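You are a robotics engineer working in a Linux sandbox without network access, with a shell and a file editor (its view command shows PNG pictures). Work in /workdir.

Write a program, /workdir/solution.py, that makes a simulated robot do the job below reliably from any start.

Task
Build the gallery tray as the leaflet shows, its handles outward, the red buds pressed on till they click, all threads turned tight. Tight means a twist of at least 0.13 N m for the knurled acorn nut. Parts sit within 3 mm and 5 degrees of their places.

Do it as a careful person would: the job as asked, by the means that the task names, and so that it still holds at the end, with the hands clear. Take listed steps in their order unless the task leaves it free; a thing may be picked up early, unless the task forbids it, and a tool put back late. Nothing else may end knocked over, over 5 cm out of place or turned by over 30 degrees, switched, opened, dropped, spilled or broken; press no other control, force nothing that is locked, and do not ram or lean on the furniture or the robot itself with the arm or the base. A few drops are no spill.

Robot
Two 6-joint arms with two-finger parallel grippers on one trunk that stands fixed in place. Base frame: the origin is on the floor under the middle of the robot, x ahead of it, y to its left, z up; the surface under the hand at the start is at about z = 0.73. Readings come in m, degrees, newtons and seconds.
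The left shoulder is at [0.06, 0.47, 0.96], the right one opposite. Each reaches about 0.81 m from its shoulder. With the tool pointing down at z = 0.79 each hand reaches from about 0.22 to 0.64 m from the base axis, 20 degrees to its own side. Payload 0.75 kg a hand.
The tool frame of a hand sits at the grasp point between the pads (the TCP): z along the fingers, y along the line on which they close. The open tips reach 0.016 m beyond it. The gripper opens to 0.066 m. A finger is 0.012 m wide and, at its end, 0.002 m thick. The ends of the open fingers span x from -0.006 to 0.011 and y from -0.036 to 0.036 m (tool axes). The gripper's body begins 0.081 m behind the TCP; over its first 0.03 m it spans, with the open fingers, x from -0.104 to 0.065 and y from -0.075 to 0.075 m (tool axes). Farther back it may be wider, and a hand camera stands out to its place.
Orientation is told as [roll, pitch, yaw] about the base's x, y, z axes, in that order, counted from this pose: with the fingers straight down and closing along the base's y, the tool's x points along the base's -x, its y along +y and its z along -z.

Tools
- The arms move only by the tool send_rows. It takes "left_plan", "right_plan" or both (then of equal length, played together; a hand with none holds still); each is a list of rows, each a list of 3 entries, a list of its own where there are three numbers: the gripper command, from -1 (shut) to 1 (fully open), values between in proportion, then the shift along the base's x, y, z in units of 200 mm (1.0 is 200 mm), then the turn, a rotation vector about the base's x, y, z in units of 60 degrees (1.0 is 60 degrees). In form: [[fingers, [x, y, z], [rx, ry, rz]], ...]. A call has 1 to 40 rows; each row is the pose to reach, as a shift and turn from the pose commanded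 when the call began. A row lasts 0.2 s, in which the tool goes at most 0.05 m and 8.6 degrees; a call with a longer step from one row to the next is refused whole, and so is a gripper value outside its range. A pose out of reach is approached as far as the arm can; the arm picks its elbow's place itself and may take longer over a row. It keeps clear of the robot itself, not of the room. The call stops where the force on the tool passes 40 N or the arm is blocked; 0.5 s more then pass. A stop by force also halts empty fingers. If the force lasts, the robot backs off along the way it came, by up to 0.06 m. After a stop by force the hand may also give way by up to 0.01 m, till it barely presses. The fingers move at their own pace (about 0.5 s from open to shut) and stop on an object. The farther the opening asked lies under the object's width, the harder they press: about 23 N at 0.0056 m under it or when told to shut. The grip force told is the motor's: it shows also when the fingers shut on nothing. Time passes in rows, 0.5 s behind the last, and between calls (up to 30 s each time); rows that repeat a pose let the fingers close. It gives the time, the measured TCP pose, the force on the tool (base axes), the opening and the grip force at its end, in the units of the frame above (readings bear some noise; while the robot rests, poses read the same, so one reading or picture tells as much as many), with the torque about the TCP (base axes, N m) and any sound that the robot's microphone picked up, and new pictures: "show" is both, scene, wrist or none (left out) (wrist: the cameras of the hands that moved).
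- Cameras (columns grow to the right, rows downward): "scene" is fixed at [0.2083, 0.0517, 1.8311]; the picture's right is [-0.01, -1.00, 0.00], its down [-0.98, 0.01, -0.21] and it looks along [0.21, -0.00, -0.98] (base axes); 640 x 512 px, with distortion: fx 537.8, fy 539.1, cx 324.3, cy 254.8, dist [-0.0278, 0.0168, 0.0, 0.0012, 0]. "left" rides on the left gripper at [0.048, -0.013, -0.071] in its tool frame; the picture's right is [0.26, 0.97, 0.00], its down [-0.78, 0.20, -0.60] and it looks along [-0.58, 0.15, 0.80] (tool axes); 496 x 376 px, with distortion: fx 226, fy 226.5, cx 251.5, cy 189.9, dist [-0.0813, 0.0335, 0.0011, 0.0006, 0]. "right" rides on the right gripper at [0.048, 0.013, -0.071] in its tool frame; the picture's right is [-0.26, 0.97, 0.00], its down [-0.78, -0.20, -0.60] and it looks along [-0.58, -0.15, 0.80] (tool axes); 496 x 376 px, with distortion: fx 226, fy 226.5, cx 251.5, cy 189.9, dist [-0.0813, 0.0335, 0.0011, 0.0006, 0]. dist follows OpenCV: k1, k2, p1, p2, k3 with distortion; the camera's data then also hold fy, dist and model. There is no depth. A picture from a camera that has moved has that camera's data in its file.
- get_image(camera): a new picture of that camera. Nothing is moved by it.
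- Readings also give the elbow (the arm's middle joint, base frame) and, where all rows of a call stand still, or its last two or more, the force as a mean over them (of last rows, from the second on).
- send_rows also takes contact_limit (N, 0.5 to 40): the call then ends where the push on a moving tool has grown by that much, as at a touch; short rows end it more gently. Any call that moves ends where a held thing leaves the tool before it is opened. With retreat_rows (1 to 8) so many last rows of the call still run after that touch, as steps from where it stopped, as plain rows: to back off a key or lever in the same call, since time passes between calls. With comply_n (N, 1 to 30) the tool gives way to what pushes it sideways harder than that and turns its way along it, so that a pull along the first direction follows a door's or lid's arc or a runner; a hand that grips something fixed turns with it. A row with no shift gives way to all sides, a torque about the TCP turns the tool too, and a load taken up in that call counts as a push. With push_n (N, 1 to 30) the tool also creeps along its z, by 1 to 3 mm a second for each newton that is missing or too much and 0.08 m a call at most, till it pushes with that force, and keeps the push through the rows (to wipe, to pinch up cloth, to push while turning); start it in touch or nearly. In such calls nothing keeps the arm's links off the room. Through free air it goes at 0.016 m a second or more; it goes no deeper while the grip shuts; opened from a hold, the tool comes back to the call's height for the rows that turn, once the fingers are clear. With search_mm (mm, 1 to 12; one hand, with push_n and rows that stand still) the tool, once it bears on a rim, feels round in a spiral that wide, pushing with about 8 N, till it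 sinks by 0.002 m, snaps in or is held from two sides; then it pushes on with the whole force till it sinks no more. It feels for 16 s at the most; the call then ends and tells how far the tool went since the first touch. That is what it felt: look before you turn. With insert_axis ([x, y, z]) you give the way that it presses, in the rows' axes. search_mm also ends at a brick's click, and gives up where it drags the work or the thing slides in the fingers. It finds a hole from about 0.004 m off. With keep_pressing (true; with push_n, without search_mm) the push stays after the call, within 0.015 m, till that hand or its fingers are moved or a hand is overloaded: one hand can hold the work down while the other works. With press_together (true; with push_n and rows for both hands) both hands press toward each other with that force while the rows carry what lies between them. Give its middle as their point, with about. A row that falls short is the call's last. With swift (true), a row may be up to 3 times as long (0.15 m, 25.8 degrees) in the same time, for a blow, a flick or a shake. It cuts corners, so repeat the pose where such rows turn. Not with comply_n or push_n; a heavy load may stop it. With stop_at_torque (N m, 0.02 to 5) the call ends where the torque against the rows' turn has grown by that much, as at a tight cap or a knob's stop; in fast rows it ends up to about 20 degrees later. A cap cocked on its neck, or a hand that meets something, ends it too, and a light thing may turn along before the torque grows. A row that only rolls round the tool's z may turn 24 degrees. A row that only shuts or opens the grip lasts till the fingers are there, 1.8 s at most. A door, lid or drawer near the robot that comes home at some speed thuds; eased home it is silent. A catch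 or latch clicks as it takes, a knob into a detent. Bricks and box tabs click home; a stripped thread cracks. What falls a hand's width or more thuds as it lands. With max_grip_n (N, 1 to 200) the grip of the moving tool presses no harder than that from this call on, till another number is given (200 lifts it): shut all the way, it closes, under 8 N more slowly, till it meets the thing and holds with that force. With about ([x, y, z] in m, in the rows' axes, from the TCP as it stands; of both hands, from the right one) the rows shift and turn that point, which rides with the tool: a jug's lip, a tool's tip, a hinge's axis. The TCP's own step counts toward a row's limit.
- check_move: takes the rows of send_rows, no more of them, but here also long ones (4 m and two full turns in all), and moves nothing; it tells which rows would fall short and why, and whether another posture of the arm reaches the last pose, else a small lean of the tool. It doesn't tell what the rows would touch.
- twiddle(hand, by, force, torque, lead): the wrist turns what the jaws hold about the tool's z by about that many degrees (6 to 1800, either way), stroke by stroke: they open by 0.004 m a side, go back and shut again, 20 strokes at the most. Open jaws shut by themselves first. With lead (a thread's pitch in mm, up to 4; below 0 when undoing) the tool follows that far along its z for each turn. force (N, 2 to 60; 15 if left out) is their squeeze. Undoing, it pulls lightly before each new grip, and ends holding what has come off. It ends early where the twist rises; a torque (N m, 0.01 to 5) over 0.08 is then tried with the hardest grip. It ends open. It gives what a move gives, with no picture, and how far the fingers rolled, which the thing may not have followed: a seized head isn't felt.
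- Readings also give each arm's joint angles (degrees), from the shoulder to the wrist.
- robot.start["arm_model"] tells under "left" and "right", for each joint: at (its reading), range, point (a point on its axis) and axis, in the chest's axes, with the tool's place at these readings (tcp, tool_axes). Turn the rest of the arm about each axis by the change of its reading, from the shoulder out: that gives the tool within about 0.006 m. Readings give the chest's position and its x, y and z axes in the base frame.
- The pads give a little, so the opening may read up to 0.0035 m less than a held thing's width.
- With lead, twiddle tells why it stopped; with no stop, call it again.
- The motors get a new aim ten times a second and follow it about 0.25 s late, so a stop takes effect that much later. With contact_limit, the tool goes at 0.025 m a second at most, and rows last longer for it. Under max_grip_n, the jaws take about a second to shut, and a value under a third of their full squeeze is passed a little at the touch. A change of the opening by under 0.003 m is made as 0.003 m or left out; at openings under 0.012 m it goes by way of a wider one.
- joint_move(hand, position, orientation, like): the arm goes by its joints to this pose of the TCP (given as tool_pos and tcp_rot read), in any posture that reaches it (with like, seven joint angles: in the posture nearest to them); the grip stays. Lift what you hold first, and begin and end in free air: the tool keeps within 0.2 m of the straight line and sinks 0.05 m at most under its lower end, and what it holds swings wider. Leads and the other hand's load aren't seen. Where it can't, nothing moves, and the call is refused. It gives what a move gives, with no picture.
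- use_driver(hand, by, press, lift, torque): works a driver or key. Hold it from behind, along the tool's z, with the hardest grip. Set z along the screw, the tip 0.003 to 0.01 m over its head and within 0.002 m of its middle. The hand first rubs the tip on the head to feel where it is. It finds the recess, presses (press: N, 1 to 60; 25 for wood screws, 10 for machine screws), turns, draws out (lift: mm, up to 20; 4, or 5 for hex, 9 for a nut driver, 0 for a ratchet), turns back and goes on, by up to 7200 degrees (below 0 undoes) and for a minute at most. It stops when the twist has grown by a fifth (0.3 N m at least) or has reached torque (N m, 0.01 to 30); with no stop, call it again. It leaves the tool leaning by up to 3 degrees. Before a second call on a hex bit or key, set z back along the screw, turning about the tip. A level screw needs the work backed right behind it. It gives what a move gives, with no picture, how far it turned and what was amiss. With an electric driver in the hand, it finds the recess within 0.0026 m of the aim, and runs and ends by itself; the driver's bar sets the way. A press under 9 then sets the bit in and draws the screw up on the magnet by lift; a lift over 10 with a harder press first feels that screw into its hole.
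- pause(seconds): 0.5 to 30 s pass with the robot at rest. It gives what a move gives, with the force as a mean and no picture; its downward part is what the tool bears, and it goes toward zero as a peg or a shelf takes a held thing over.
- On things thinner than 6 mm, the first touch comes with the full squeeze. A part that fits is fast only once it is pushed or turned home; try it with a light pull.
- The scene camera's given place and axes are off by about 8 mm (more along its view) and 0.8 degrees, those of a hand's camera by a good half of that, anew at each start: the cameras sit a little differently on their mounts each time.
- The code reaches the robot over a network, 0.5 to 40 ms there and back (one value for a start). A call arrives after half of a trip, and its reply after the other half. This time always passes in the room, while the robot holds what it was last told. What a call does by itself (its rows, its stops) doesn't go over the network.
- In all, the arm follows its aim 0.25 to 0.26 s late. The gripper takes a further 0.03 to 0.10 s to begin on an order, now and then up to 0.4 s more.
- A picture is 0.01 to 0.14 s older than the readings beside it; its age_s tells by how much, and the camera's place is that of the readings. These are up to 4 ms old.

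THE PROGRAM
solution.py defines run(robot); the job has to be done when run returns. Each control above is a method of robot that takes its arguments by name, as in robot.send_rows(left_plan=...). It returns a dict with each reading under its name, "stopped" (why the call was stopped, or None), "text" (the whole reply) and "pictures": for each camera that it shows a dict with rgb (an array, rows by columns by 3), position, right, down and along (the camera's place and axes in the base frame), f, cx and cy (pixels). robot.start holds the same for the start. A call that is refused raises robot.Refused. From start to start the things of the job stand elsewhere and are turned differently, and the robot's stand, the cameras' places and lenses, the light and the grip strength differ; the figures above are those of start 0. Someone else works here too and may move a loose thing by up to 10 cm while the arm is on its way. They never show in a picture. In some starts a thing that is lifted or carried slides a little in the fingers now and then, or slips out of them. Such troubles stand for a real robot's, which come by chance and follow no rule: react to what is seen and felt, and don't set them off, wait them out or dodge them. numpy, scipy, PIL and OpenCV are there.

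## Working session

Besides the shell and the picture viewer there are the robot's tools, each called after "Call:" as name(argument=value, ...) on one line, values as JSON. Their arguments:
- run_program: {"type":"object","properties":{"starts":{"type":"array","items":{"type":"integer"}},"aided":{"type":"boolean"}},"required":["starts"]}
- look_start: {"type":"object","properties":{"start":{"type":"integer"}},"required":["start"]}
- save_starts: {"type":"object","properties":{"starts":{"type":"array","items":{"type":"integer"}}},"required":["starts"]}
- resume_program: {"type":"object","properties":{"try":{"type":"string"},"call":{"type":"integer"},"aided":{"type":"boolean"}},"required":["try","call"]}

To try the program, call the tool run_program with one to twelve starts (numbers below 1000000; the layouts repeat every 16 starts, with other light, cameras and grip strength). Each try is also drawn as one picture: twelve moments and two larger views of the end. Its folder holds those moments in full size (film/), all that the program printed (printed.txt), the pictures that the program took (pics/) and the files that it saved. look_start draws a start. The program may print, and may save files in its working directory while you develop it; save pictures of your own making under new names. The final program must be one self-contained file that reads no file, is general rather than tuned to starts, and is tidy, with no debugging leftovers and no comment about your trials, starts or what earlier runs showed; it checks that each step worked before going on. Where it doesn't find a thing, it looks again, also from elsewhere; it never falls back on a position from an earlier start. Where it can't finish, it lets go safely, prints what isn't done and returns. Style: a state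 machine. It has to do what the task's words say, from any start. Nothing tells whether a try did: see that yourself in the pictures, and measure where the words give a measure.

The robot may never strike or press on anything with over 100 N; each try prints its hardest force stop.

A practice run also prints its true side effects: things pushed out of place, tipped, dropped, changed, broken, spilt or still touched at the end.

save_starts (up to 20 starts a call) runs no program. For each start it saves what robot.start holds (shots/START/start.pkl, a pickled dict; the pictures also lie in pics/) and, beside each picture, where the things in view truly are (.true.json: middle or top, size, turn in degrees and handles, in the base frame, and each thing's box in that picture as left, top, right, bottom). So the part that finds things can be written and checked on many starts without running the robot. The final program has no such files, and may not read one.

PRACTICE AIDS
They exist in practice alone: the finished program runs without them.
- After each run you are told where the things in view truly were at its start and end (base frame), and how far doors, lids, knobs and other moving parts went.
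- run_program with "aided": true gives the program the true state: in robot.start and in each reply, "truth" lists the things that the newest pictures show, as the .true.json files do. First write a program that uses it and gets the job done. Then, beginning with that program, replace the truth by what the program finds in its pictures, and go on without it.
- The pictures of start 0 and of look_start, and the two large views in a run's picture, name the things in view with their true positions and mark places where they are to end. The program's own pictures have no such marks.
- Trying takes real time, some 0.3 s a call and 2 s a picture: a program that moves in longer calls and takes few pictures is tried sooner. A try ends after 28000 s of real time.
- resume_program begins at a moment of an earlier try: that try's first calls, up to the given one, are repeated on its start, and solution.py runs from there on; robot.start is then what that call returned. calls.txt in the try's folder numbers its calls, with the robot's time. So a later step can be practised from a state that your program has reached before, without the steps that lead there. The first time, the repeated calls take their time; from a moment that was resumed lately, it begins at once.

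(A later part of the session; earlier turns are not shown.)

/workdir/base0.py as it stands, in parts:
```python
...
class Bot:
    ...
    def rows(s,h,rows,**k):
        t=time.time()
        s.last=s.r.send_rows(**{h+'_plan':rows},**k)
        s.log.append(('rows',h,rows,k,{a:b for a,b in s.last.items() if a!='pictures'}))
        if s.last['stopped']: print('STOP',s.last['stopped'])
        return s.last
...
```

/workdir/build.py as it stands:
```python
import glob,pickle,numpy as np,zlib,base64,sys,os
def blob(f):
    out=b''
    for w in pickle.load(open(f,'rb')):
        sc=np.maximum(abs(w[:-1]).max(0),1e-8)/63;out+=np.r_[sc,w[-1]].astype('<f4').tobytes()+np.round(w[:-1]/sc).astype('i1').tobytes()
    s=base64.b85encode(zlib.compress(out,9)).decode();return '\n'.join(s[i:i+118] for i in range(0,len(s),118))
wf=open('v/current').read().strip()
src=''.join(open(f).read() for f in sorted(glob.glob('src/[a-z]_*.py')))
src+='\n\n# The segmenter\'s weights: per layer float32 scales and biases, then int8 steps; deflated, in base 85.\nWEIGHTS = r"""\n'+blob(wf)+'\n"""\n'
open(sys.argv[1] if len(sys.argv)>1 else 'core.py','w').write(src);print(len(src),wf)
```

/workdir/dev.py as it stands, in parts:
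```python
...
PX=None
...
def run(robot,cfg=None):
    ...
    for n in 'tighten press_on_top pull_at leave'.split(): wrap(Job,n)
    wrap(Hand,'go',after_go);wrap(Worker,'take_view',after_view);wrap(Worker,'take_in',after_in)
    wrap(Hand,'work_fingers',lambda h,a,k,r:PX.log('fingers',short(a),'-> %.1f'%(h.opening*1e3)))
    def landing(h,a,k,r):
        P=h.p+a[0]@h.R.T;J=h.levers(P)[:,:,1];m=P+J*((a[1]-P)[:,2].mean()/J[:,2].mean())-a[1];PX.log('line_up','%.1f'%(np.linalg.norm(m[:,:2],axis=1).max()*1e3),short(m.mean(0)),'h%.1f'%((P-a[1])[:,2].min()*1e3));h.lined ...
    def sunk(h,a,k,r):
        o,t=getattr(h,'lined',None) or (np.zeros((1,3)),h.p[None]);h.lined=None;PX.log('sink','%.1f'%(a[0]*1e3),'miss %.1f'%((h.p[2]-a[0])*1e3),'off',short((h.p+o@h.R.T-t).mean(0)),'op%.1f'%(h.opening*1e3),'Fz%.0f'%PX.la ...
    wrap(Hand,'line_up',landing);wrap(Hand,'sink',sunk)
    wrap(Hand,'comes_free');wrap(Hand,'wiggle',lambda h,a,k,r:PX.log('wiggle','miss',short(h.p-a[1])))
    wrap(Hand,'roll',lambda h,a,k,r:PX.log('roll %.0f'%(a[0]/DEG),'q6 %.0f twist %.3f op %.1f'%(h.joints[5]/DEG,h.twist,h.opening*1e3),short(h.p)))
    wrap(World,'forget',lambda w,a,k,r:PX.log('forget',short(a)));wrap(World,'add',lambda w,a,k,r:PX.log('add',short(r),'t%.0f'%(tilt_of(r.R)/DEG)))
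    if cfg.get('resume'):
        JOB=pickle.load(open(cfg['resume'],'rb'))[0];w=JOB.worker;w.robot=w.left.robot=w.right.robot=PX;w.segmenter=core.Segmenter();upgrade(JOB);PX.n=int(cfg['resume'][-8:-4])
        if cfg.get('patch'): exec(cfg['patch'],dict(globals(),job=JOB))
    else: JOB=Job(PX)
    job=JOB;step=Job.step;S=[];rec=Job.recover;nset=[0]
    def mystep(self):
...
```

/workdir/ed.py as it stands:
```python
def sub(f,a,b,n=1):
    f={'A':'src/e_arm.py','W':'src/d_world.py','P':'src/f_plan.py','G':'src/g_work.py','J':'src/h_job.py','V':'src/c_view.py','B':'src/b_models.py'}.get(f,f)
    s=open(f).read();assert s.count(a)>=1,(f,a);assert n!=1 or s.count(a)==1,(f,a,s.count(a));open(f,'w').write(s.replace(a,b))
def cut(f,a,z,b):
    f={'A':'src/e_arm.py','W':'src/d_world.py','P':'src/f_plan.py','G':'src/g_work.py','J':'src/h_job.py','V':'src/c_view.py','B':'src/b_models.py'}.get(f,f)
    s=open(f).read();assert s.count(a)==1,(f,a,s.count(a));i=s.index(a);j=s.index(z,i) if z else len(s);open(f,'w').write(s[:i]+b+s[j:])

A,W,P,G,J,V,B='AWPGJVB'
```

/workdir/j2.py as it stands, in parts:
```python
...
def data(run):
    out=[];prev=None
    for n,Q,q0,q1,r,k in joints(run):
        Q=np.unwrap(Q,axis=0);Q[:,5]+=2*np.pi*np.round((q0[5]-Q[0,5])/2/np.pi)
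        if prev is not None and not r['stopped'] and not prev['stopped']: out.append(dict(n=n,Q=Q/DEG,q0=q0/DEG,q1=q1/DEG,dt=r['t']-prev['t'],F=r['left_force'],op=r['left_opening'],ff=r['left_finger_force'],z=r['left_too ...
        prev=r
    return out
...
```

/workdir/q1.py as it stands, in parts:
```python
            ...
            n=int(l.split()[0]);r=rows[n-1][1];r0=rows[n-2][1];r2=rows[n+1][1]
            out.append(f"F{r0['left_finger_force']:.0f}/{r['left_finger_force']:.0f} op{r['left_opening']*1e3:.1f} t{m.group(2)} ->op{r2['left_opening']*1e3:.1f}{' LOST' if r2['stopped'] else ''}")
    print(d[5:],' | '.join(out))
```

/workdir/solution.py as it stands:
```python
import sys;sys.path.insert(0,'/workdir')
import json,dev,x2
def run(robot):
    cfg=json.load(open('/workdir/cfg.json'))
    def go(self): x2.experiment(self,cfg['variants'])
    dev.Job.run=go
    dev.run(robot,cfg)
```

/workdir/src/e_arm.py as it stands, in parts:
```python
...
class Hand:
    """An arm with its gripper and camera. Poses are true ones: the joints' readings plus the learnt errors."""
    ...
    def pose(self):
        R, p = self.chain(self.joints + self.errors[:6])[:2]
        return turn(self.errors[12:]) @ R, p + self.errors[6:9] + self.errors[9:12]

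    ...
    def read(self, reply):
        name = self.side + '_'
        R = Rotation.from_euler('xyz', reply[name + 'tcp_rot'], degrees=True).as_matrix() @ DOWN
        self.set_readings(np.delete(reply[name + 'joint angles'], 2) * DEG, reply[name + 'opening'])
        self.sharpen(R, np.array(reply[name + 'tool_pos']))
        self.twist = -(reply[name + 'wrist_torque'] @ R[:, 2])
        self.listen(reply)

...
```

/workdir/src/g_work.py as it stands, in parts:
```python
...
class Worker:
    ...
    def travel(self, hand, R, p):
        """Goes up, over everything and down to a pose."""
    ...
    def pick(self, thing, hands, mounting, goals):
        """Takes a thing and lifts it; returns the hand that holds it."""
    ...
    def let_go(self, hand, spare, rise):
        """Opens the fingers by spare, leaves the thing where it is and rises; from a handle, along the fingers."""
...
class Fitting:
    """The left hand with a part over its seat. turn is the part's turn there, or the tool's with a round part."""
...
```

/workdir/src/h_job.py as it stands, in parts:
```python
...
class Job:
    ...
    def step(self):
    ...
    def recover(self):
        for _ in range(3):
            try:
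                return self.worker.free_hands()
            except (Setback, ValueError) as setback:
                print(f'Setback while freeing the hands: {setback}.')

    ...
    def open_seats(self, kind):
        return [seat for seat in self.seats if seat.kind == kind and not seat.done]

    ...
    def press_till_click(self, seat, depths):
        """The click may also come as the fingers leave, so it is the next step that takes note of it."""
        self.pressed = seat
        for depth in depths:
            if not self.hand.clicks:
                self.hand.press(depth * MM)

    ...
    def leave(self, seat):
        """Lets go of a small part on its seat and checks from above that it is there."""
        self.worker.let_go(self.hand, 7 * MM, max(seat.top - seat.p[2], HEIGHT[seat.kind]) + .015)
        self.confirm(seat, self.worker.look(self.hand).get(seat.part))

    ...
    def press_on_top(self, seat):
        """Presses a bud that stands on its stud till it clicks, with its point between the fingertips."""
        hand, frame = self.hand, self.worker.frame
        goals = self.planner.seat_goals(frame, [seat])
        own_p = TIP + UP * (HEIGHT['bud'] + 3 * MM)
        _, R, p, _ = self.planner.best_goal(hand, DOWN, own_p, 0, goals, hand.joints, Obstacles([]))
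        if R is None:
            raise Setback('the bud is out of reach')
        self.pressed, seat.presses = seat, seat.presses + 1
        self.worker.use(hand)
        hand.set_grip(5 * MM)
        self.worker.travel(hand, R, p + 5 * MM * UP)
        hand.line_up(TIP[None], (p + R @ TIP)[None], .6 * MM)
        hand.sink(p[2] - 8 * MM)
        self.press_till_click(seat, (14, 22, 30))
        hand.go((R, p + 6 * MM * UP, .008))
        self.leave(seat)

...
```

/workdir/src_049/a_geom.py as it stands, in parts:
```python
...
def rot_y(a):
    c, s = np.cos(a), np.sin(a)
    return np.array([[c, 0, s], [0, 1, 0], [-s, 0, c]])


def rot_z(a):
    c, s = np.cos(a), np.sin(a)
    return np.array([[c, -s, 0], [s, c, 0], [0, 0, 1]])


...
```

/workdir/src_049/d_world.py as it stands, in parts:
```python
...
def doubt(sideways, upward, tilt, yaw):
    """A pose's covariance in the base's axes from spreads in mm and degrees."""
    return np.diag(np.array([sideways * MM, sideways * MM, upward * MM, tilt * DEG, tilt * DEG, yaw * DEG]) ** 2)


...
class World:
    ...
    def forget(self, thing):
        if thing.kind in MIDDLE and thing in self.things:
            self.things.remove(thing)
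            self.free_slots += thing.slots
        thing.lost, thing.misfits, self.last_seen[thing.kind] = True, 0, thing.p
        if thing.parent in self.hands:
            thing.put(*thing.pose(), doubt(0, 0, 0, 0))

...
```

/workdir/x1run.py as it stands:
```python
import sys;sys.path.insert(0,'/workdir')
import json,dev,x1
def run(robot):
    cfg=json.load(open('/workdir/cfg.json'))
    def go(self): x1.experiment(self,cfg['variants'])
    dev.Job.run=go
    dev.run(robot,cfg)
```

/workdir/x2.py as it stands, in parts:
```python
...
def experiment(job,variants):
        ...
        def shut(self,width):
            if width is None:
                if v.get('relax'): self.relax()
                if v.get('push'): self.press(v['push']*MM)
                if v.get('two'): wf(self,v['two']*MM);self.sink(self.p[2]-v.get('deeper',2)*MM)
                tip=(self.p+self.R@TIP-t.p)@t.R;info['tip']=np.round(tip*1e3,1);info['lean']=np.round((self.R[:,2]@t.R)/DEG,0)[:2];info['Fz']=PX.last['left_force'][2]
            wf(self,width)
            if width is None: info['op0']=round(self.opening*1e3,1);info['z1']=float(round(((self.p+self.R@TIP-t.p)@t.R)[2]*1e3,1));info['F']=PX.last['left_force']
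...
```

```bash
cd /workdir; cat > x3.py <<'EOF'
"""experiments on the half-built tray"""
from dev import *
import dev,core
def attempt(job,f,*a):
    try: f(*a)
    except Setback as e: print('  setback',e);job.recover()
def experiment(job,variants):
    w=job.worker;h=w.left;P=w.planner;PX=dev.PX;W=w.world
    cf=Hand.comes_free
    def logged(self):
        z=self.p[2];n=len(PX.rows);r=cf(self);rd=PX.rows[n][2]
        print('  comes_free',r,'rise %.1f'%((rd['left_tool_pos'][2]-PX.rows[n-1][2]['left_tool_pos'][2])*1e3),'Fz',rd['left_force'][2],'op',rd['left_opening']);return r
    Hand.comes_free=logged
    for v in variants:
        print(v,PX.n)
        if v[0]=='nut':
            fi=Fitting.feel_in;turns=list(v[1]);t=Job.tighten
            def fake(self,a):
                r=fi(self,a)
                if r and turns:
                    x=turns.pop(0);print('  on; turn',x)
                    if x: h.roll(x*DEG)
                    return False
                return r
            Fitting.feel_in=fake;Job.tighten=lambda s,seat:s.leave(seat)
            while not [s for s in job.seats if s.kind=='nut' and s.part] and job.visits['nut']<6: job.visits['nut']+=1;attempt(job,job.mount_small,'nut')
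            Fitting.feel_in=fi;Job.tighten=t
        if v[0]=='bud':
            while not [s for s in job.seats if s.kind=='rosette' and s.part]: attempt(job,job.mount_small,'rosette')
            at=[s for s in job.seats if s.kind=='rosette' and s.part][0].p[1]
            job.seats=[s for s in job.seats if s.kind!='bud' or s.p[1]==at];seat=job.open_seats('bud')[0]
            ptc=Job.press_till_click
            for k in range(2):
                Job.press_till_click=lambda s,seat,d:None
                for _ in range(5):
                    if not seat.part: attempt(job,job.mount_small,'bud')
                Job.press_till_click=ptc;print('  on, clicks',h.clicks,PX.n)
                if k==0: attempt(job,job.pull_at,seat);print('  pulled: fast',seat.fast,bool(seat.part))
                if seat.part:
                    seat.fast=False;attempt(job,job.press_on_top,seat);print('  pressed: clicks',h.clicks,PX.n);h.clicks=0
                    attempt(job,job.press_on_top,seat);print('  pressed: clicks',h.clicks,PX.n)
                    attempt(job,job.pull_at,seat);print('  pulled: fast',seat.fast,bool(seat.part));break
        if v[0]=='drop':
            _,x,y,yaw,roll=v;F=w.frame
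            seat=[s for s in job.seats if s.kind=='handle' and s.part][-1];t=seat.part
            t.put(*t.pose(),doubt(1,1,1,1));seat.part=None
            w.pick(t,[h],True,lambda _:None);h.go((h.R,h.p+.03*UP,.005),touching=True)
            R=F.R@rot_z(yaw*DEG)@rot_y(roll*DEG);p=F.p+F.R@np.array([x,y,24.2])*MM-UP*(CLOUDS['handle']@R[2]).min()
            R=R@t.own_R.T;p=p-R@t.own_p
            w.travel(h,R,p+.06*UP);h.go((R,p+v_height*UP,.006),touching=True);w.let_go(h,.008,.07);W.forget(t)
            job.state='handle';job.visits['handle']=0;n=PX.n
            while job.open_seats('handle') and job.visits['handle']<8: job.step()
            print('  handle back' if not job.open_seats('handle') else '  FAILED',PX.n-n,'calls')
v_height=.012
EOF
sed 's/x1/x3/g' x1run.py > x3run.py; cp x3run.py solution.py; cat > cfg.json <<'EOF'
{"resume":"/workdir/runs/042_start68/ck/0393.pkl","steps":0,"snap":1,"variants":[["nut",[0,0,8,30]],["bud"]]}
EOF
```

```text
(no output)
```

Call:
resume_program(try="042_start68", call=393, aided=true)

```text
start 68: the program ran to its end; ended at 829 s after 209 calls; force stops 1, the hardest at 40 N; side effects: none; picture: runs/053_start68/film.png
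truly, at the start (base frame, m): cast foot frame middle [0.54, 0.095, 0.779], turned -90.0 degrees; chased oblong plate middle [0.54, 0.388, 0.747], turned -90.0 degrees; baluster middle [0.403, 0.225, 0.755], turned -90.0 degrees; baluster middle [0.325, 0.241, 0.755], turned -26.0 degrees; baluster middle [0.352, 0.344, 0.755], turned 171.0 degrees; baluster middle [0.301, 0.059, 0.745], turned -31.0 degrees; baluster middle [0.298, 0.189, 0.745], turned 63.0 degrees; baluster middle [0.39, 0.381, 0.755], turned -179.0 degrees; gallery rail middle [0.54, -0.202, 0.751], turned -90.0 degrees; scroll handle middle [0.375, -0.297, 0.756], turned 179.0 degrees; scroll handle middle [0.341, 0.496, 0.756], turned -35.0 degrees; rosette middle [0.403, -0.04, 0.744], turned -90.0 degrees; rosette middle [0.305, -0.048, 0.741], turned 116.0 degrees; knurled acorn nut middle [0.33, 0.001, 0.749], turned 119.0 degrees; knurled acorn nut middle [0.381, -0.198, 0.749], turned 134.0 degrees; knurled acorn nut middle [0.289, -0.131, 0.739], turned -108.0 degrees
truly, at the end (base frame, m): cast foot frame middle [0.505, 0.387, 0.779], turned -88.0 degrees; chased oblong plate middle [0.505, 0.387, 0.769], turned -88.0 degrees; baluster middle [0.464, 0.274, 0.78], turned -78.0 degrees; baluster middle [0.547, 0.5, 0.78], turned 4.0 degrees; baluster middle [0.457, 0.497, 0.78], turned -154.0 degrees; baluster middle [0.553, 0.276, 0.78], turned 46.0 degrees; baluster middle [0.577, 0.389, 0.78], turned 65.0 degrees; baluster middle [0.434, 0.385, 0.78], turned -171.0 degrees; gallery rail middle [0.505, 0.387, 0.799], turned -88.0 degrees; scroll handle middle [0.501, 0.514, 0.819], turned 92.0 degrees; scroll handle middle [0.508, 0.259, 0.819], turned -89.0 degrees; rosette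 middle [0.433, 0.384, 0.807], turned 6.0 degrees; rosette middle [0.304, -0.048, 0.741], turned 116.0 degrees; knurled acorn nut middle [0.332, 0.002, 0.749], turned 30.0 degrees; knurled acorn nut middle [0.457, 0.497, 0.827], turned 41.0 degrees; knurled acorn nut middle [0.289, -0.131, 0.739], turned -108.0 degrees
['nut', [0, 0, 8, 30]] 393
  comes_free True rise 11.3 Fz -3.5 op 0.0168
  comes_free True rise 12.6 Fz -4.3 op 0.0167
  on; turn 0
  comes_free True rise 12.1 Fz -4.6 op 0.0167
  on; turn 0
  comes_free True rise 11.3 Fz -3.9 op 0.0166
  on; turn 8
  comes_free False rise 2.1 Fz -13.7 op 0.0166
['bud'] 490
  on, clicks 0 534
  comes_free True rise 12.8 Fz -3.9 op 0.0145
  setback the bud came off its stud
  (call 541)
  comes_free True rise 12.5 Fz -2.7 op 0.0145
  pulled: fast False False
  on, clicks 0 571
  pressed: clicks 1 579
  setback stopped in row 12 (left hand): the force on the tool passed its limit at 40 N (the readings are from after the stop); the commanded pose is now the measured one
  (call 587)
  pressed: clicks 0 590
  comes_free False rise 2.6 Fz -15.2 op 0.0149
  pulled: fast True True
state nut calls 602 sim 829s real 974s cpu 12s setbacks 2
```

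```bash
cd /workdir; python - <<'EOF'
from ed import *
sub(J,"self.press_till_click(seat, (14, 22, 30))","self.press_till_click(seat, (14, 20, 25))")
EOF
python build.py; cp x3run.py solution.py; cat > cfg.json <<'EOF'
{"resume":"/workdir/runs/042_start68/ck/0393.pkl","steps":0,"snap":1,"variants":[["drop",66,0,0,41],["drop",20,20,90,41],["drop",60,-5,0,0]]}
EOF
```

```text
457664 v/w9.pkl
```

Call:
resume_program(try="042_start68", call=393, aided=true)

```text
start 68: the program ran to its end; ended at 577 s after 13 calls; force stops 1, the hardest at 46 N; side effects: gt frame is still touched; picture: runs/054_start68/film.png
truly, at the start (base frame, m): cast foot frame middle [0.54, 0.095, 0.779], turned -90.0 degrees; chased oblong plate middle [0.54, 0.388, 0.747], turned -90.0 degrees; baluster middle [0.403, 0.225, 0.755], turned -90.0 degrees; baluster middle [0.325, 0.241, 0.755], turned -26.0 degrees; baluster middle [0.352, 0.344, 0.755], turned 171.0 degrees; baluster middle [0.301, 0.059, 0.745], turned -31.0 degrees; baluster middle [0.298, 0.189, 0.745], turned 63.0 degrees; baluster middle [0.39, 0.381, 0.755], turned -179.0 degrees; gallery rail middle [0.54, -0.202, 0.751], turned -90.0 degrees; scroll handle middle [0.375, -0.297, 0.756], turned 179.0 degrees; scroll handle middle [0.341, 0.496, 0.756], turned -35.0 degrees; rosette middle [0.403, -0.04, 0.744], turned -90.0 degrees; rosette middle [0.305, -0.048, 0.741], turned 116.0 degrees; knurled acorn nut middle [0.33, 0.001, 0.749], turned 119.0 degrees; knurled acorn nut middle [0.381, -0.198, 0.749], turned 134.0 degrees; knurled acorn nut middle [0.289, -0.131, 0.739], turned -108.0 degrees
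truly, at the end (base frame, m): cast foot frame middle [0.518, 0.38, 0.779], turned -90.0 degrees; chased oblong plate middle [0.517, 0.381, 0.769], turned -90.0 degrees; baluster middle [0.473, 0.268, 0.78], turned -80.0 degrees; baluster middle [0.563, 0.492, 0.78], turned 6.0 degrees; baluster middle [0.474, 0.492, 0.78], turned -144.0 degrees; baluster middle [0.562, 0.268, 0.78], turned 44.0 degrees; baluster middle [0.589, 0.38, 0.78], turned 63.0 degrees; baluster middle [0.447, 0.38, 0.78], turned -175.0 degrees; gallery rail middle [0.518, 0.38, 0.799], turned -90.0 degrees; scroll handle middle [0.519, 0.507, 0.819], turned 90.0 degrees; scroll handle middle [0.514, 0.462, 0.774], turned 102.0 degrees; rosette middle [0.371, 0.272, 0.744], turned -40.0 degrees; rosette middle [0.305, -0.048, 0.741], turned 116.0 degrees; knurled acorn nut middle [0.332, 0.002, 0.749], turned 30.0 degrees; knurled acorn nut middle [0.383, -0.196, 0.749], turned 45.0 degrees; knurled acorn nut middle [0.289, -0.131, 0.739], turned -108.0 degrees
['drop', 66, 0, 0, 41] 393
Traceback (most recent call last):
  File "/workdir/dev.py", line 106, in run
    try: job.run()
         ~~~~~~~^^
  File "solution.py", line 5, in go
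    def go(self): x3.experiment(self,cfg['variants'])
                  ~~~~~~~~~~~~~^^^^^^^^^^^^^^^^^^^^^^
  File "/workdir/x3.py", line 50, in experiment
    w.travel(h,R,p+.06*UP);h.go((R,p+v_height*UP,.006),touching=True);w.let_go(h,.008,.07);W.forget(t)
                                                                      ~~~~~~~~^^^^^^^^^^^^
  File "/workdir/dev.py", line 44, in g
    try: r=f(self,*a,**k)
           ~^^^^^^^^^^^^^
  File "/workdir/core.py", line 2167, in let_go
    hand.work_fingers(min(hand.opening + spare, WIDE_OPEN))
    ~~~~~~~~~~~~~~~~~^^^^^^^^^^^^^^^^^^^^^^^^^^^^^^^^^^^^^^
  File "/workdir/dev.py", line 44, in g
    try: r=f(self,*a,**k)
           ~^^^^^^^^^^^^^
  File "/workdir/core.py", line 1316, in work_fingers
    self.send([[self.grip, [0, 0, 0], [0, 0, 0]]], self.aim)
    ~~~~~~~~~^^^^^^^^^^^^^^^^^^^^^^^^^^^^^^^^^^^^^^^^^^^^^^^
  File "/workdir/core.py", line 1128, in send
    raise Setback(reply['stopped'])
core.Setback: stopped in row 1 (left hand): the force on the tool passed its limit at 46 N (the readings are from after the stop); the commanded pose is now the measured one
state nut calls 406 sim 577s real 125s cpu 2s setbacks 0
```

```bash
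cd /workdir; python - <<'EOF'
s=open('x3.py').read()
s=s.replace("w.travel(h,R,p+.06*UP);h.go((R,p+v_height*UP,.006),touching=True);w.let_go(h,.008,.07);W.forget(t)",
"w.travel(h,R,p+.06*UP);h.go((R,p+v_height*UP,.006),touching=True);attempt(job,w.let_go,h,.004,.07);W.forget(t)")
open('x3.py','w').write(s)
EOF
```

```text
(no output)
```

Call:
resume_program(try="042_start68", call=393, aided=true)

```text
start 68: the program ran to its end; ended at 727 s after 103 calls; force stops 1, the hardest at 46 N; side effects: gt handle1 is still touched; picture: runs/055_start68/film.png
truly, at the start (base frame, m): cast foot frame middle [0.54, 0.095, 0.779], turned -90.0 degrees; chased oblong plate middle [0.54, 0.388, 0.747], turned -90.0 degrees; baluster middle [0.403, 0.225, 0.755], turned -90.0 degrees; baluster middle [0.325, 0.241, 0.755], turned -26.0 degrees; baluster middle [0.352, 0.344, 0.755], turned 171.0 degrees; baluster middle [0.301, 0.059, 0.745], turned -31.0 degrees; baluster middle [0.298, 0.189, 0.745], turned 63.0 degrees; baluster middle [0.39, 0.381, 0.755], turned -179.0 degrees; gallery rail middle [0.54, -0.202, 0.751], turned -90.0 degrees; scroll handle middle [0.375, -0.297, 0.756], turned 179.0 degrees; scroll handle middle [0.341, 0.496, 0.756], turned -35.0 degrees; rosette middle [0.403, -0.04, 0.744], turned -90.0 degrees; rosette middle [0.305, -0.048, 0.741], turned 116.0 degrees; knurled acorn nut middle [0.33, 0.001, 0.749], turned 119.0 degrees; knurled acorn nut middle [0.381, -0.198, 0.749], turned 134.0 degrees; knurled acorn nut middle [0.289, -0.131, 0.739], turned -108.0 degrees
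truly, at the end (base frame, m): cast foot frame middle [0.518, 0.381, 0.779], turned -89.0 degrees; chased oblong plate middle [0.518, 0.382, 0.769], turned -90.0 degrees; baluster middle [0.475, 0.269, 0.78], turned -79.0 degrees; baluster middle [0.562, 0.494, 0.78], turned 7.0 degrees; baluster middle [0.472, 0.493, 0.78], turned -143.0 degrees; baluster middle [0.564, 0.27, 0.78], turned 44.0 degrees; baluster middle [0.59, 0.382, 0.78], turned 64.0 degrees; baluster middle [0.447, 0.38, 0.78], turned -174.0 degrees; gallery rail middle [0.518, 0.382, 0.799], turned -89.0 degrees; scroll handle middle [0.52, 0.252, 0.847], turned -89.0 degrees; rosette middle [0.371, 0.272, 0.744], turned -40.0 degrees; rosette middle [0.305, -0.048, 0.741], turned 116.0 degrees; knurled acorn nut middle [0.332, 0.002, 0.749], turned 30.0 degrees; knurled acorn nut middle [0.383, -0.196, 0.749], turned 45.0 degrees; knurled acorn nut middle [0.289, -0.131, 0.739], turned -108.0 degrees; knurled acorn nut middle [0.34, -0.133, 0.749], turned 96.0 degrees
['drop', 66, 0, 0, 41] 393
  setback stopped in row 1 (left hand): the force on the tool passed its limit at 46 N (the readings are from after the stop); the commanded pose is now the measured one
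  (call 406)
  handle back 72 calls
['drop', 20, 20, 90, 41] 481
Traceback (most recent call last):
  File "/workdir/dev.py", line 106, in run
    try: job.run()
         ~~~~~~~^^
  File "solution.py", line 5, in go
    def go(self): x3.experiment(self,cfg['variants'])
                  ~~~~~~~~~~~~~^^^^^^^^^^^^^^^^^^^^^^
  File "/workdir/x3.py", line 50, in experiment
    w.travel(h,R,p+.06*UP);h.go((R,p+v_height*UP,.006),touching=True);attempt(job,w.let_go,h,.004,.07);W.forget(t)
    ~~~~~~~~^^^^^^^^^^^^^^
  File "/workdir/core.py", line 2035, in travel
    hand.go(*legs)
    ~~~~~~~^^^^^^^
  File "/workdir/dev.py", line 44, in g
    try: r=f(self,*a,**k)
           ~^^^^^^^^^^^^^
  File "/workdir/core.py", line 1227, in go
    path += self.leg(path[-1], *leg)
            ~~~~~~~~^^^^^^^^^^^^^^^^
  File "/workdir/core.py", line 1199, in leg
    raise Setback('a pose is out of reach')
core.Setback: a pose is out of reach
state handle calls 496 sim 727s real 672s cpu 29s setbacks 1
```

```bash
cd /workdir; cat mall.sh; wc -l src/*.py; awk 'length>120{print FILENAME": "FNR": "length}' src/*.py; ls sol_*.py; ls -d src_*
```

```text
#!/bin/bash
# mock on layouts given (default all), two at a time
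L=${@:-$(seq 16 31)}; echo $L | tr ' ' '\n' | CFG='{"steps":0}' xargs -P2 -I{} sh -c 'python mock.py {} > mk/o{}.txt 2>&1'
for i in $L; do cat mk/o$i.txt | grep -v "^\[\]\|The tray is built\|(call" | cut -c1-200 | head -${N:-12}; done
    68 src/a_geom.py
   167 src/b_models.py
   227 src/c_view.py
   484 src/d_world.py
   377 src/e_arm.py
   562 src/f_plan.py
   556 src/g_work.py
   378 src/h_job.py
  2819 total
sol_043.py
sol_049.py
src_038
src_040
src_042
src_043
src_049
src_bak1
```

```bash
cd /workdir; python build.py; time ./mall.sh 16 19 23 27
```

```text
457664 v/w9.pkl
# 16
  MOCK 260 hand in floor -0.0021614903590427836
  MOCK 288 hand in floor -0.005531476368051846
  MOCK 822 left hits frame -1.6
  MOCK 822 left hits bud -3.8
  MOCK 823 left hits bud -2.9
  MOCK 835 hand in floor -0.0027730953582557616
  MOCK 868 left hits bud -1.7
state done calls 883 sim 1288s real 120s cpu 117s setbacks 0
# 19
  MOCK 119 left hits frame -1.4
  MOCK 333 hand in floor -0.00524195484377088
  MOCK 894 left hits frame -1.8
  MOCK 894 left hits bud -4.2
  MOCK 895 left hits bud -3.2
state done calls 947 sim 1403s real 116s cpu 112s setbacks 0
# 23
Setback in step "draw": the fingers did not close on the plate.
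Setback in step "draw": a pose is out of reach.
Setback in step "draw": a pose is out of reach.
Setback in step "draw": the fingers did not close on the plate.
Giving up: the step "baluster" does not work out.
Not done: 5 x baluster, 1 x rail, 2 x handle, 4 x nut, 2 x rosette, 2 x bud
state baluster calls 740 sim 782s real 150s cpu 147s setbacks 5
['baluster', 'baluster', 'baluster', 'baluster', 'baluster', 'rail', 'handle', 'handle', 'rosette', 'rosette', 'nut', 'nut', 'nut', 'bud', 'bud', 'nut']
# 27
  MOCK 263 hand in floor -0.0060507383705126205
state done calls 849 sim 1235s real 101s cpu 98s setbacks 0
real	4m27.867s
user	7m55.771s
sys	0m1.749s
```

```bash
cd /workdir; cat src/h_job.py
```

```text
# ---------------------------------------------------------------- the job

NUT_OPENING = 26 * MM
# The point of the tool that is set on the nut's axis, at the height of its seat.
NUT_HOLD = np.array([1, 0, 23.2]) * MM
PITCH, THREAD = 1 * MM, 6 * MM
FREE_TURN = 2090 * DEG
# Twists (N m) as the wrist reads them, which is with about 0.075 of its own friction.
FIRM, TIGHT, AMPLY_TIGHT = .18, .225, .27


class Job:
    """The state machine. Each state does one piece of work, checks it and names the next state."""

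    STEPS = ('baluster', 'rail', 'handle', 'nut', 'rosette', 'bud')
    PATIENCE = {'survey': 3, 'make_room': 30, 'plate': 10, 'draw': 20, 'baluster': 50, 'rail': 16, 'handle': 26,
                'nut': 50, 'rosette': 26, 'bud': 30, 'check': 4}

    def __init__(self, robot):
        self.worker, self.seats, self.state, self.visits = Worker(robot), tray_seats(), 'survey', Counter()
        self.world, self.planner, self.hand = self.worker.world, self.worker.planner, self.worker.left
        self.pressed = None

    def run(self):
        try:
            while self.state != 'done':
                self.step()
        except Stuck as reason:
            print(f'Giving up: {reason}.')
        finally:
            self.finish()

    def step(self):
        self.visits[self.state] += 1
        self.worker.subject = None
        if self.visits[self.state] > self.PATIENCE[self.state]:
            raise Stuck(f'the step "{self.state}" does not work out')
        try:
            if self.state != 'survey':
                self.account_for_large_parts()
            self.state = self.assemble(self.state) if self.state in self.STEPS else getattr(self, self.state)()
        except (Setback, ValueError) as setback:
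            print(f'Setback in step "{self.state}": {setback}.')
            self.worker.blame()
            self.recover()

    def account_for_large_parts(self):
        if not self.world.known('frame'):
            self.relocate()
        for kind in ('plate', 'rail'):
            if not self.world.known(kind):
                self.worker.find(kind)

    def relocate(self):
        """Finds the frame again. What was meanwhile taken for loose parts round about it may be its own."""
        frame = self.worker.find('frame')[0]
        for thing in self.world.loose(*MIDDLE):
            if (abs((thing.middle - frame.p) @ frame.R)[:2] < (.18, .14)).all():
                self.world.forget(thing)
        self.worker.inspect(frame.p, 2)
        self.state = 'draw' if self.seats[0].done else self.state

    def needs_drawing(self):
        return not self.planner.workable(self.worker.frame) and self.seats[0].part.failures < 4

    def recover(self):
        for _ in range(3):
            try:
                return self.worker.free_hands()
            except (Setback, ValueError) as setback:
                print(f'Setback while freeing the hands: {setback}.')

    def finish(self):
        if self.state != 'done':
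            self.recover()
        for hand in self.world.hands:
            try:
                self.worker.park(hand)
            except Setback as setback:
                print(f'The {hand.side} hand could not be parked: {setback}.')
        missing = Counter(seat.kind for seat in self.seats if not seat.done)
        print('Not done: ' + ', '.join(f'{count} x {kind}' for kind, count in missing.items()) if missing else
              'The tray is built.')

    def open_seats(self, kind):
        return [seat for seat in self.seats if seat.kind == kind and not seat.done]

    def vacant_seats(self, kind):
        return [seat for seat in self.seats if seat.kind == kind and not seat.part]

    def survey(self):
        self.worker.survey()
        self.worker.search(lambda: all(len(self.world.known(kind)) >= count for kind, count in COUNT.items()),
                           self.world.mat.p)
        for rail in self.world.known('rail'):
            self.planner.kept_free['battens'] = rail.cloud()
        return 'make_room'

    def cleared(self, purpose, outline):
        """Whether nothing lies within an outline that is to be kept free; else one thing is taken out of it."""
        self.planner.kept_free[purpose] = outline
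        blockers = [thing for thing in self.planner.blockers(outline) if thing.failures < 3]
        if blockers:
            kind = blockers[0].kind
            self.worker.transfer([thing for thing in blockers if thing.kind == kind], self.planner.handy(kind))
            self.worker.subject.failures += self.worker.subject in self.planner.blockers(outline)
        return not blockers

    def make_room(self):
        """Sets the frame where it can take the plate, and clears the way on from there."""
        frame = self.worker.frame
        R, p = self.planner.staging_place(frame)
        place = (R, p) if self.planner.stud_span(R, p) < STUD_REACH else self.planner.building_place((R, p))
        self.planner.kept_free['rail'] = self.planner.relay_place(place)
        if not self.cleared('way', self.planner.way((R, p), place)):
            return 'make_room'
        if self.planner.takes_plate(frame):
            return 'plate'
        haul = self.planner.haul(self.hand, frame.p)
        if haul.any() and not self.cleared('way', np.r_[frame.cloud(), frame.cloud() + 1.3 * haul]):
            return 'make_room'
        self.worker.transfer([frame], lambda axes, middles: 25 * np.linalg.norm(middles - p, axis=1)
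                             + 4 * abs(axes[:, 0] @ R[:, 1]))
        self.worker.inspect(frame.p, 1)
        return 'make_room'

    def plate(self):
        if not self.planner.takes_plate(self.worker.frame):
            return 'make_room'
        self.mount_large('plate')
        return 'draw' if self.seats[0].done else 'plate'

    def draw(self):
        """Draws frame and plate to where the left hand reaches every stud from straight above."""
        frame = self.worker.frame
        if not self.needs_drawing():
            self.planner.kept_free['way'] = self.planner.way(frame.pose())
            return self.STEPS[0]
        place = self.planner.building_place(frame.pose())
        if self.cleared('way', self.planner.way(frame.pose(), place)):
            self.worker.drag(self.seats[0].part, *place)
        return 'draw'

    def assemble(self, kind):
        if self.pressed and self.pressed.part and self.hand.clicks:
            self.pressed.fast = True
        self.pressed, self.hand.clicks = None, 0
        for seat in self.seats:
            if seat.unchecked and seat.part:
                self.confirm(seat, self.worker.look_at(seat.part, 0))
        if not self.open_seats(kind):
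            return (*self.STEPS, 'check')[self.STEPS.index(kind) + 1]
        if self.needs_drawing():
            return 'draw'
        seat = min(self.open_seats(kind), key=lambda s: s.failures - 1.5 * bool(s.part))
        if not seat.part:
            (self.mount_small if kind in RADIUS else self.mount_large)(kind)
        elif kind == 'nut':
            self.tighten(seat)
        else:
            (self.press_on_top if seat.presses < 3 else self.pull_at)(seat)
        return kind

    def ready_part(self, kind):
        """A part that the left hand can take and mount, and its goals; if there is none, one is moved nearer."""
        def goals(_):
            return self.planner.seat_goals(self.worker.frame, self.vacant_seats(kind))

        parts = self.worker.find(kind)
        plans = [(self.planner.best_pick(t, [self.hand], self.planner.grips(t, True), goals(t)), t) for t in parts]
        cost, part = min(((plan[0] + t.failures if plan else np.inf, t) for plan, t in plans), key=lambda e: e[0])
        if cost < 2.2 + .3 * self.visits[kind] / COUNT[kind] or kind == 'plate' and cost < np.inf:
            return part, goals
        if kind != 'rail' or self.cleared('rail', self.planner.relay_place(self.worker.frame.pose())):
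            self.worker.transfer(parts, self.planner.handy(kind))
            self.worker.subject.failures, self.worker.subject.spurned = 0, []
        return None, None

    def note_seated(self, kind):
        for thing in self.world.loose(kind):
            for seat in self.open_seats(kind):
                if self.worker.seated(thing, seat):
                    self.worker.attach(thing, seat)
                    self.planner.kept_free.pop(kind, None)
                    return True
        return False

    def mount_large(self, kind):
        worker = self.worker
        worker.find(kind)
        if self.note_seated(kind):
            return
        part, goals = self.ready_part(kind)
        if not part:
            return
        worker.pick(part, [self.hand], True, goals)
        fitting = worker.mount(self.open_seats(kind))
        fitting.push_home()
        self.hand.caught = False
        worker.let_go(self.hand, 6 * MM, .06)
        fitting.look()
        if not self.note_seated(kind):
            worker.inspect(part.p - .03 * UP, 2)
            if not self.note_seated(kind):
                raise Setback(f'the {kind} is not down on its seat')

    def look_on_seats(self, kind):
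        """Whether a small part that is missing turns out to be on one of its seats."""
        for seat in self.vacant_seats(kind):
            self.worker.attach(self.world.add(kind, *self.worker.frame.pose(), doubt(0, 0, 0, 0)), seat)
            seat.part.loosen(doubt(0, 3 * (not seat.fast), 0, 0))
            try:
                fit = self.worker.look_at(seat.part, self.visits[kind])
            except Setback:
                fit = None
            if fit and fit.size > 12 and fit.share > .6:
                seat.turned = FREE_TURN
                return True
            self.vacate(seat)
        return False

    def vacate(self, seat):
        self.world.forget(seat.part)
        seat.part, seat.fast, seat.empty_grips, seat.presses = None, seat.kind not in ('nut', 'bud'), 0, 0

    def mount_small(self, kind):
        if not self.world.loose(kind) and self.look_on_seats(kind):
            return
        part, goals = self.ready_part(kind)
        if not part:
            return
        hand, worker = self.hand, self.worker
        worker.pick(part, [hand], True, goals)
        fitting = worker.mount(self.vacant_seats(kind))
        seat, part = fitting.seat, hand.held
        try:
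            if kind == 'nut':
                seat.turned, seat.firm_strokes = hand.joints[5] + STROKE, 0
                hand.roll(seat.turned)
            elif kind == 'bud':
                self.press_till_click(seat, (14, 20))
            else:
                fitting.push_home()
            hand.relax()
        finally:
            hand.held, hand.caught, seat.unchecked = None, False, True
            worker.attach(part, seat)
        if kind == 'nut':
            part.own_p = part.own_p + (THREAD - PITCH) * UP
            self.tighten(seat)
        else:
            self.leave(seat)

    def press_till_click(self, seat, depths):
        """The click may also come as the fingers leave, so it is the next step that takes note of it."""
        self.pressed = seat
        for depth in depths:
            if not self.hand.clicks:
                self.hand.press(depth * MM)

    def confirm(self, seat, fit):
        """Opens a seat again if its part is missed, and neither this fit nor one from three more sides shows it."""
        missed = False
        for count in range(4):
            if count:
                fit = self.worker.look_at(seat.part, count)
            if fit and fit.size > 8 and fit.present > .2:
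                break
            missed = missed or bool(fit and fit.size > 12)
        else:
            if missed:
                self.vacate(seat)
                raise Setback(f'the {seat.kind} is not on its stud')
        seat.unchecked = False

    def leave(self, seat):
        """Lets go of a small part on its seat and checks from above that it is there."""
        self.worker.let_go(self.hand, 7 * MM, max(seat.top - seat.p[2], HEIGHT[seat.kind]) + .015)
        self.confirm(seat, self.worker.look(self.hand).get(seat.part))

    def regrip(self, seat):
        """Turns the open fingers back, above the handle's loop, and shuts them on the nut."""
        hand, worker = self.hand, self.worker

        def pose():
            R, p = worker.frame.R @ DOWN, worker.frame.p + worker.frame.R @ seat.p
            R = R @ rot_z(hand.solve(R, p)[5] - STROKE)
            return R, p - R @ NUT_HOLD, p

        R, p, base = pose()
        hand.work_fingers(NUT_OPENING)
        if norm(hand.p - p) < .012:
            hand.go((hand.R, np.r_[p[:2], p[2] + 9 * MM], .006))
        else:
            worker.use(hand)
            worker.travel(hand, R @ rot_z(20 * DEG), p + .022 * UP)
        hand.roll(hand.joints[5] - STROKE)
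        seat.part.loosen(doubt(0, .7, 0, 0))
        worker.frame.loosen(doubt(.6, 0, 0, .3))
        worker.look(hand)
        R, p, base = pose()
        hand.settle(R, p + 8 * MM * UP, 3 * MM, 2)
        hand.line_up(NUT_HOLD[None], base[None], .6 * MM)
        hand.sink(p[2], firmly=True)
        if hand.p[2] > p[2] + 3 * MM:
            raise Setback('the fingers do not get down beside the nut')
        hand.work_fingers(None)

    def tighten(self, seat):
        """Turns a nut that is on its thread: in whole strokes while it must run free, then by steps till tight."""
        hand, nut = self.hand, seat.part
        for _ in range(12):
            self.regrip(seat)
            seat.empty_grips = (seat.empty_grips + 1) * (hand.opening < 14 * MM)
            if seat.empty_grips:
                break
            start, turned = hand.joints[5], seat.turned
            seat.turned = max(turned, FREE_TURN)
            if turned < FREE_TURN - 15 * DEG:
                hand.roll(min(start + STROKE, FREE_TURN - turned))
            peak, firm_steps = hand.twist, 0
            while hand.joints[5] > 5 * DEG - STROKE and peak < AMPLY_TIGHT and firm_steps < 3:
                firm_steps += peak > FIRM
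                hand.roll(min((12 if hand.twist < FIRM - .03 else 5) * DEG, hand.joints[5] + STROKE), 6 * DEG)
                peak = max(peak, hand.twist)
            seat.turned = turned + start - hand.joints[5]
            nut.own_p = np.r_[nut.own_p[:2], seat.p[2] + max(THREAD - PITCH * seat.turned / (2 * np.pi), 0)]
            seat.firm_strokes += firm_steps == 3
            seat.fast = peak > AMPLY_TIGHT or firm_steps == 3 and peak > TIGHT or seat.firm_strokes > 2
            if seat.fast:
                break
        self.leave(seat)
        if seat.empty_grips > 1:
            self.vacate(seat)
            raise Setback('the fingers find no nut on the stud')

    def press_on_top(self, seat):
        """Presses a bud that stands on its stud till it clicks, with its point between the fingertips."""
        hand, frame = self.hand, self.worker.frame
        goals = self.planner.seat_goals(frame, [seat])
        own_p = TIP + UP * (HEIGHT['bud'] + 3 * MM)
        _, R, p, _ = self.planner.best_goal(hand, DOWN, own_p, 0, goals, hand.joints, Obstacles([]))
        if R is None:
            raise Setback('the bud is out of reach')
        self.pressed, seat.presses = seat, seat.presses + 1
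        self.worker.use(hand)
        hand.set_grip(5 * MM)
        self.worker.travel(hand, R, p + 5 * MM * UP)
        hand.line_up(TIP[None], (p + R @ TIP)[None], .6 * MM)
        hand.sink(p[2] - 8 * MM)
        self.press_till_click(seat, (14, 20, 25))
        hand.go((R, p + 6 * MM * UP, .008))
        self.leave(seat)

    def pull_at(self, seat):
        """Tries a bud that gives no click by a light pull: it is fast already, or it comes off to be put on anew."""
        bud, hand, _ = self.worker.grasp(seat.part, [self.hand], lambda t: self.planner.grips(t, True), lambda t: None)
        before = hand.p
        if hand.comes_free():
            hand.held, hand.taken_from, hand.picked_at = bud, bud.pose(), (hand.R, before)
            bud.put(bud.R, bud.p + hand.p - before, doubt(1, 1, 3, 3), hand)
            seat.part, seat.presses = None, 0
            raise Setback('the bud came off its stud')
        seat.fast = True
        self.leave(seat)

    def check(self):
        """Looks at the parts that hold the tray together once more."""
        for seat in self.seats:
            if seat.kind in ('nut', 'bud') and seat.part:
                self.confirm(seat, self.worker.look_at(seat.part, 0))
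        return 'done' if all(seat.done for seat in self.seats) else 'nut'


def run(robot):
    Job(robot).run()
```

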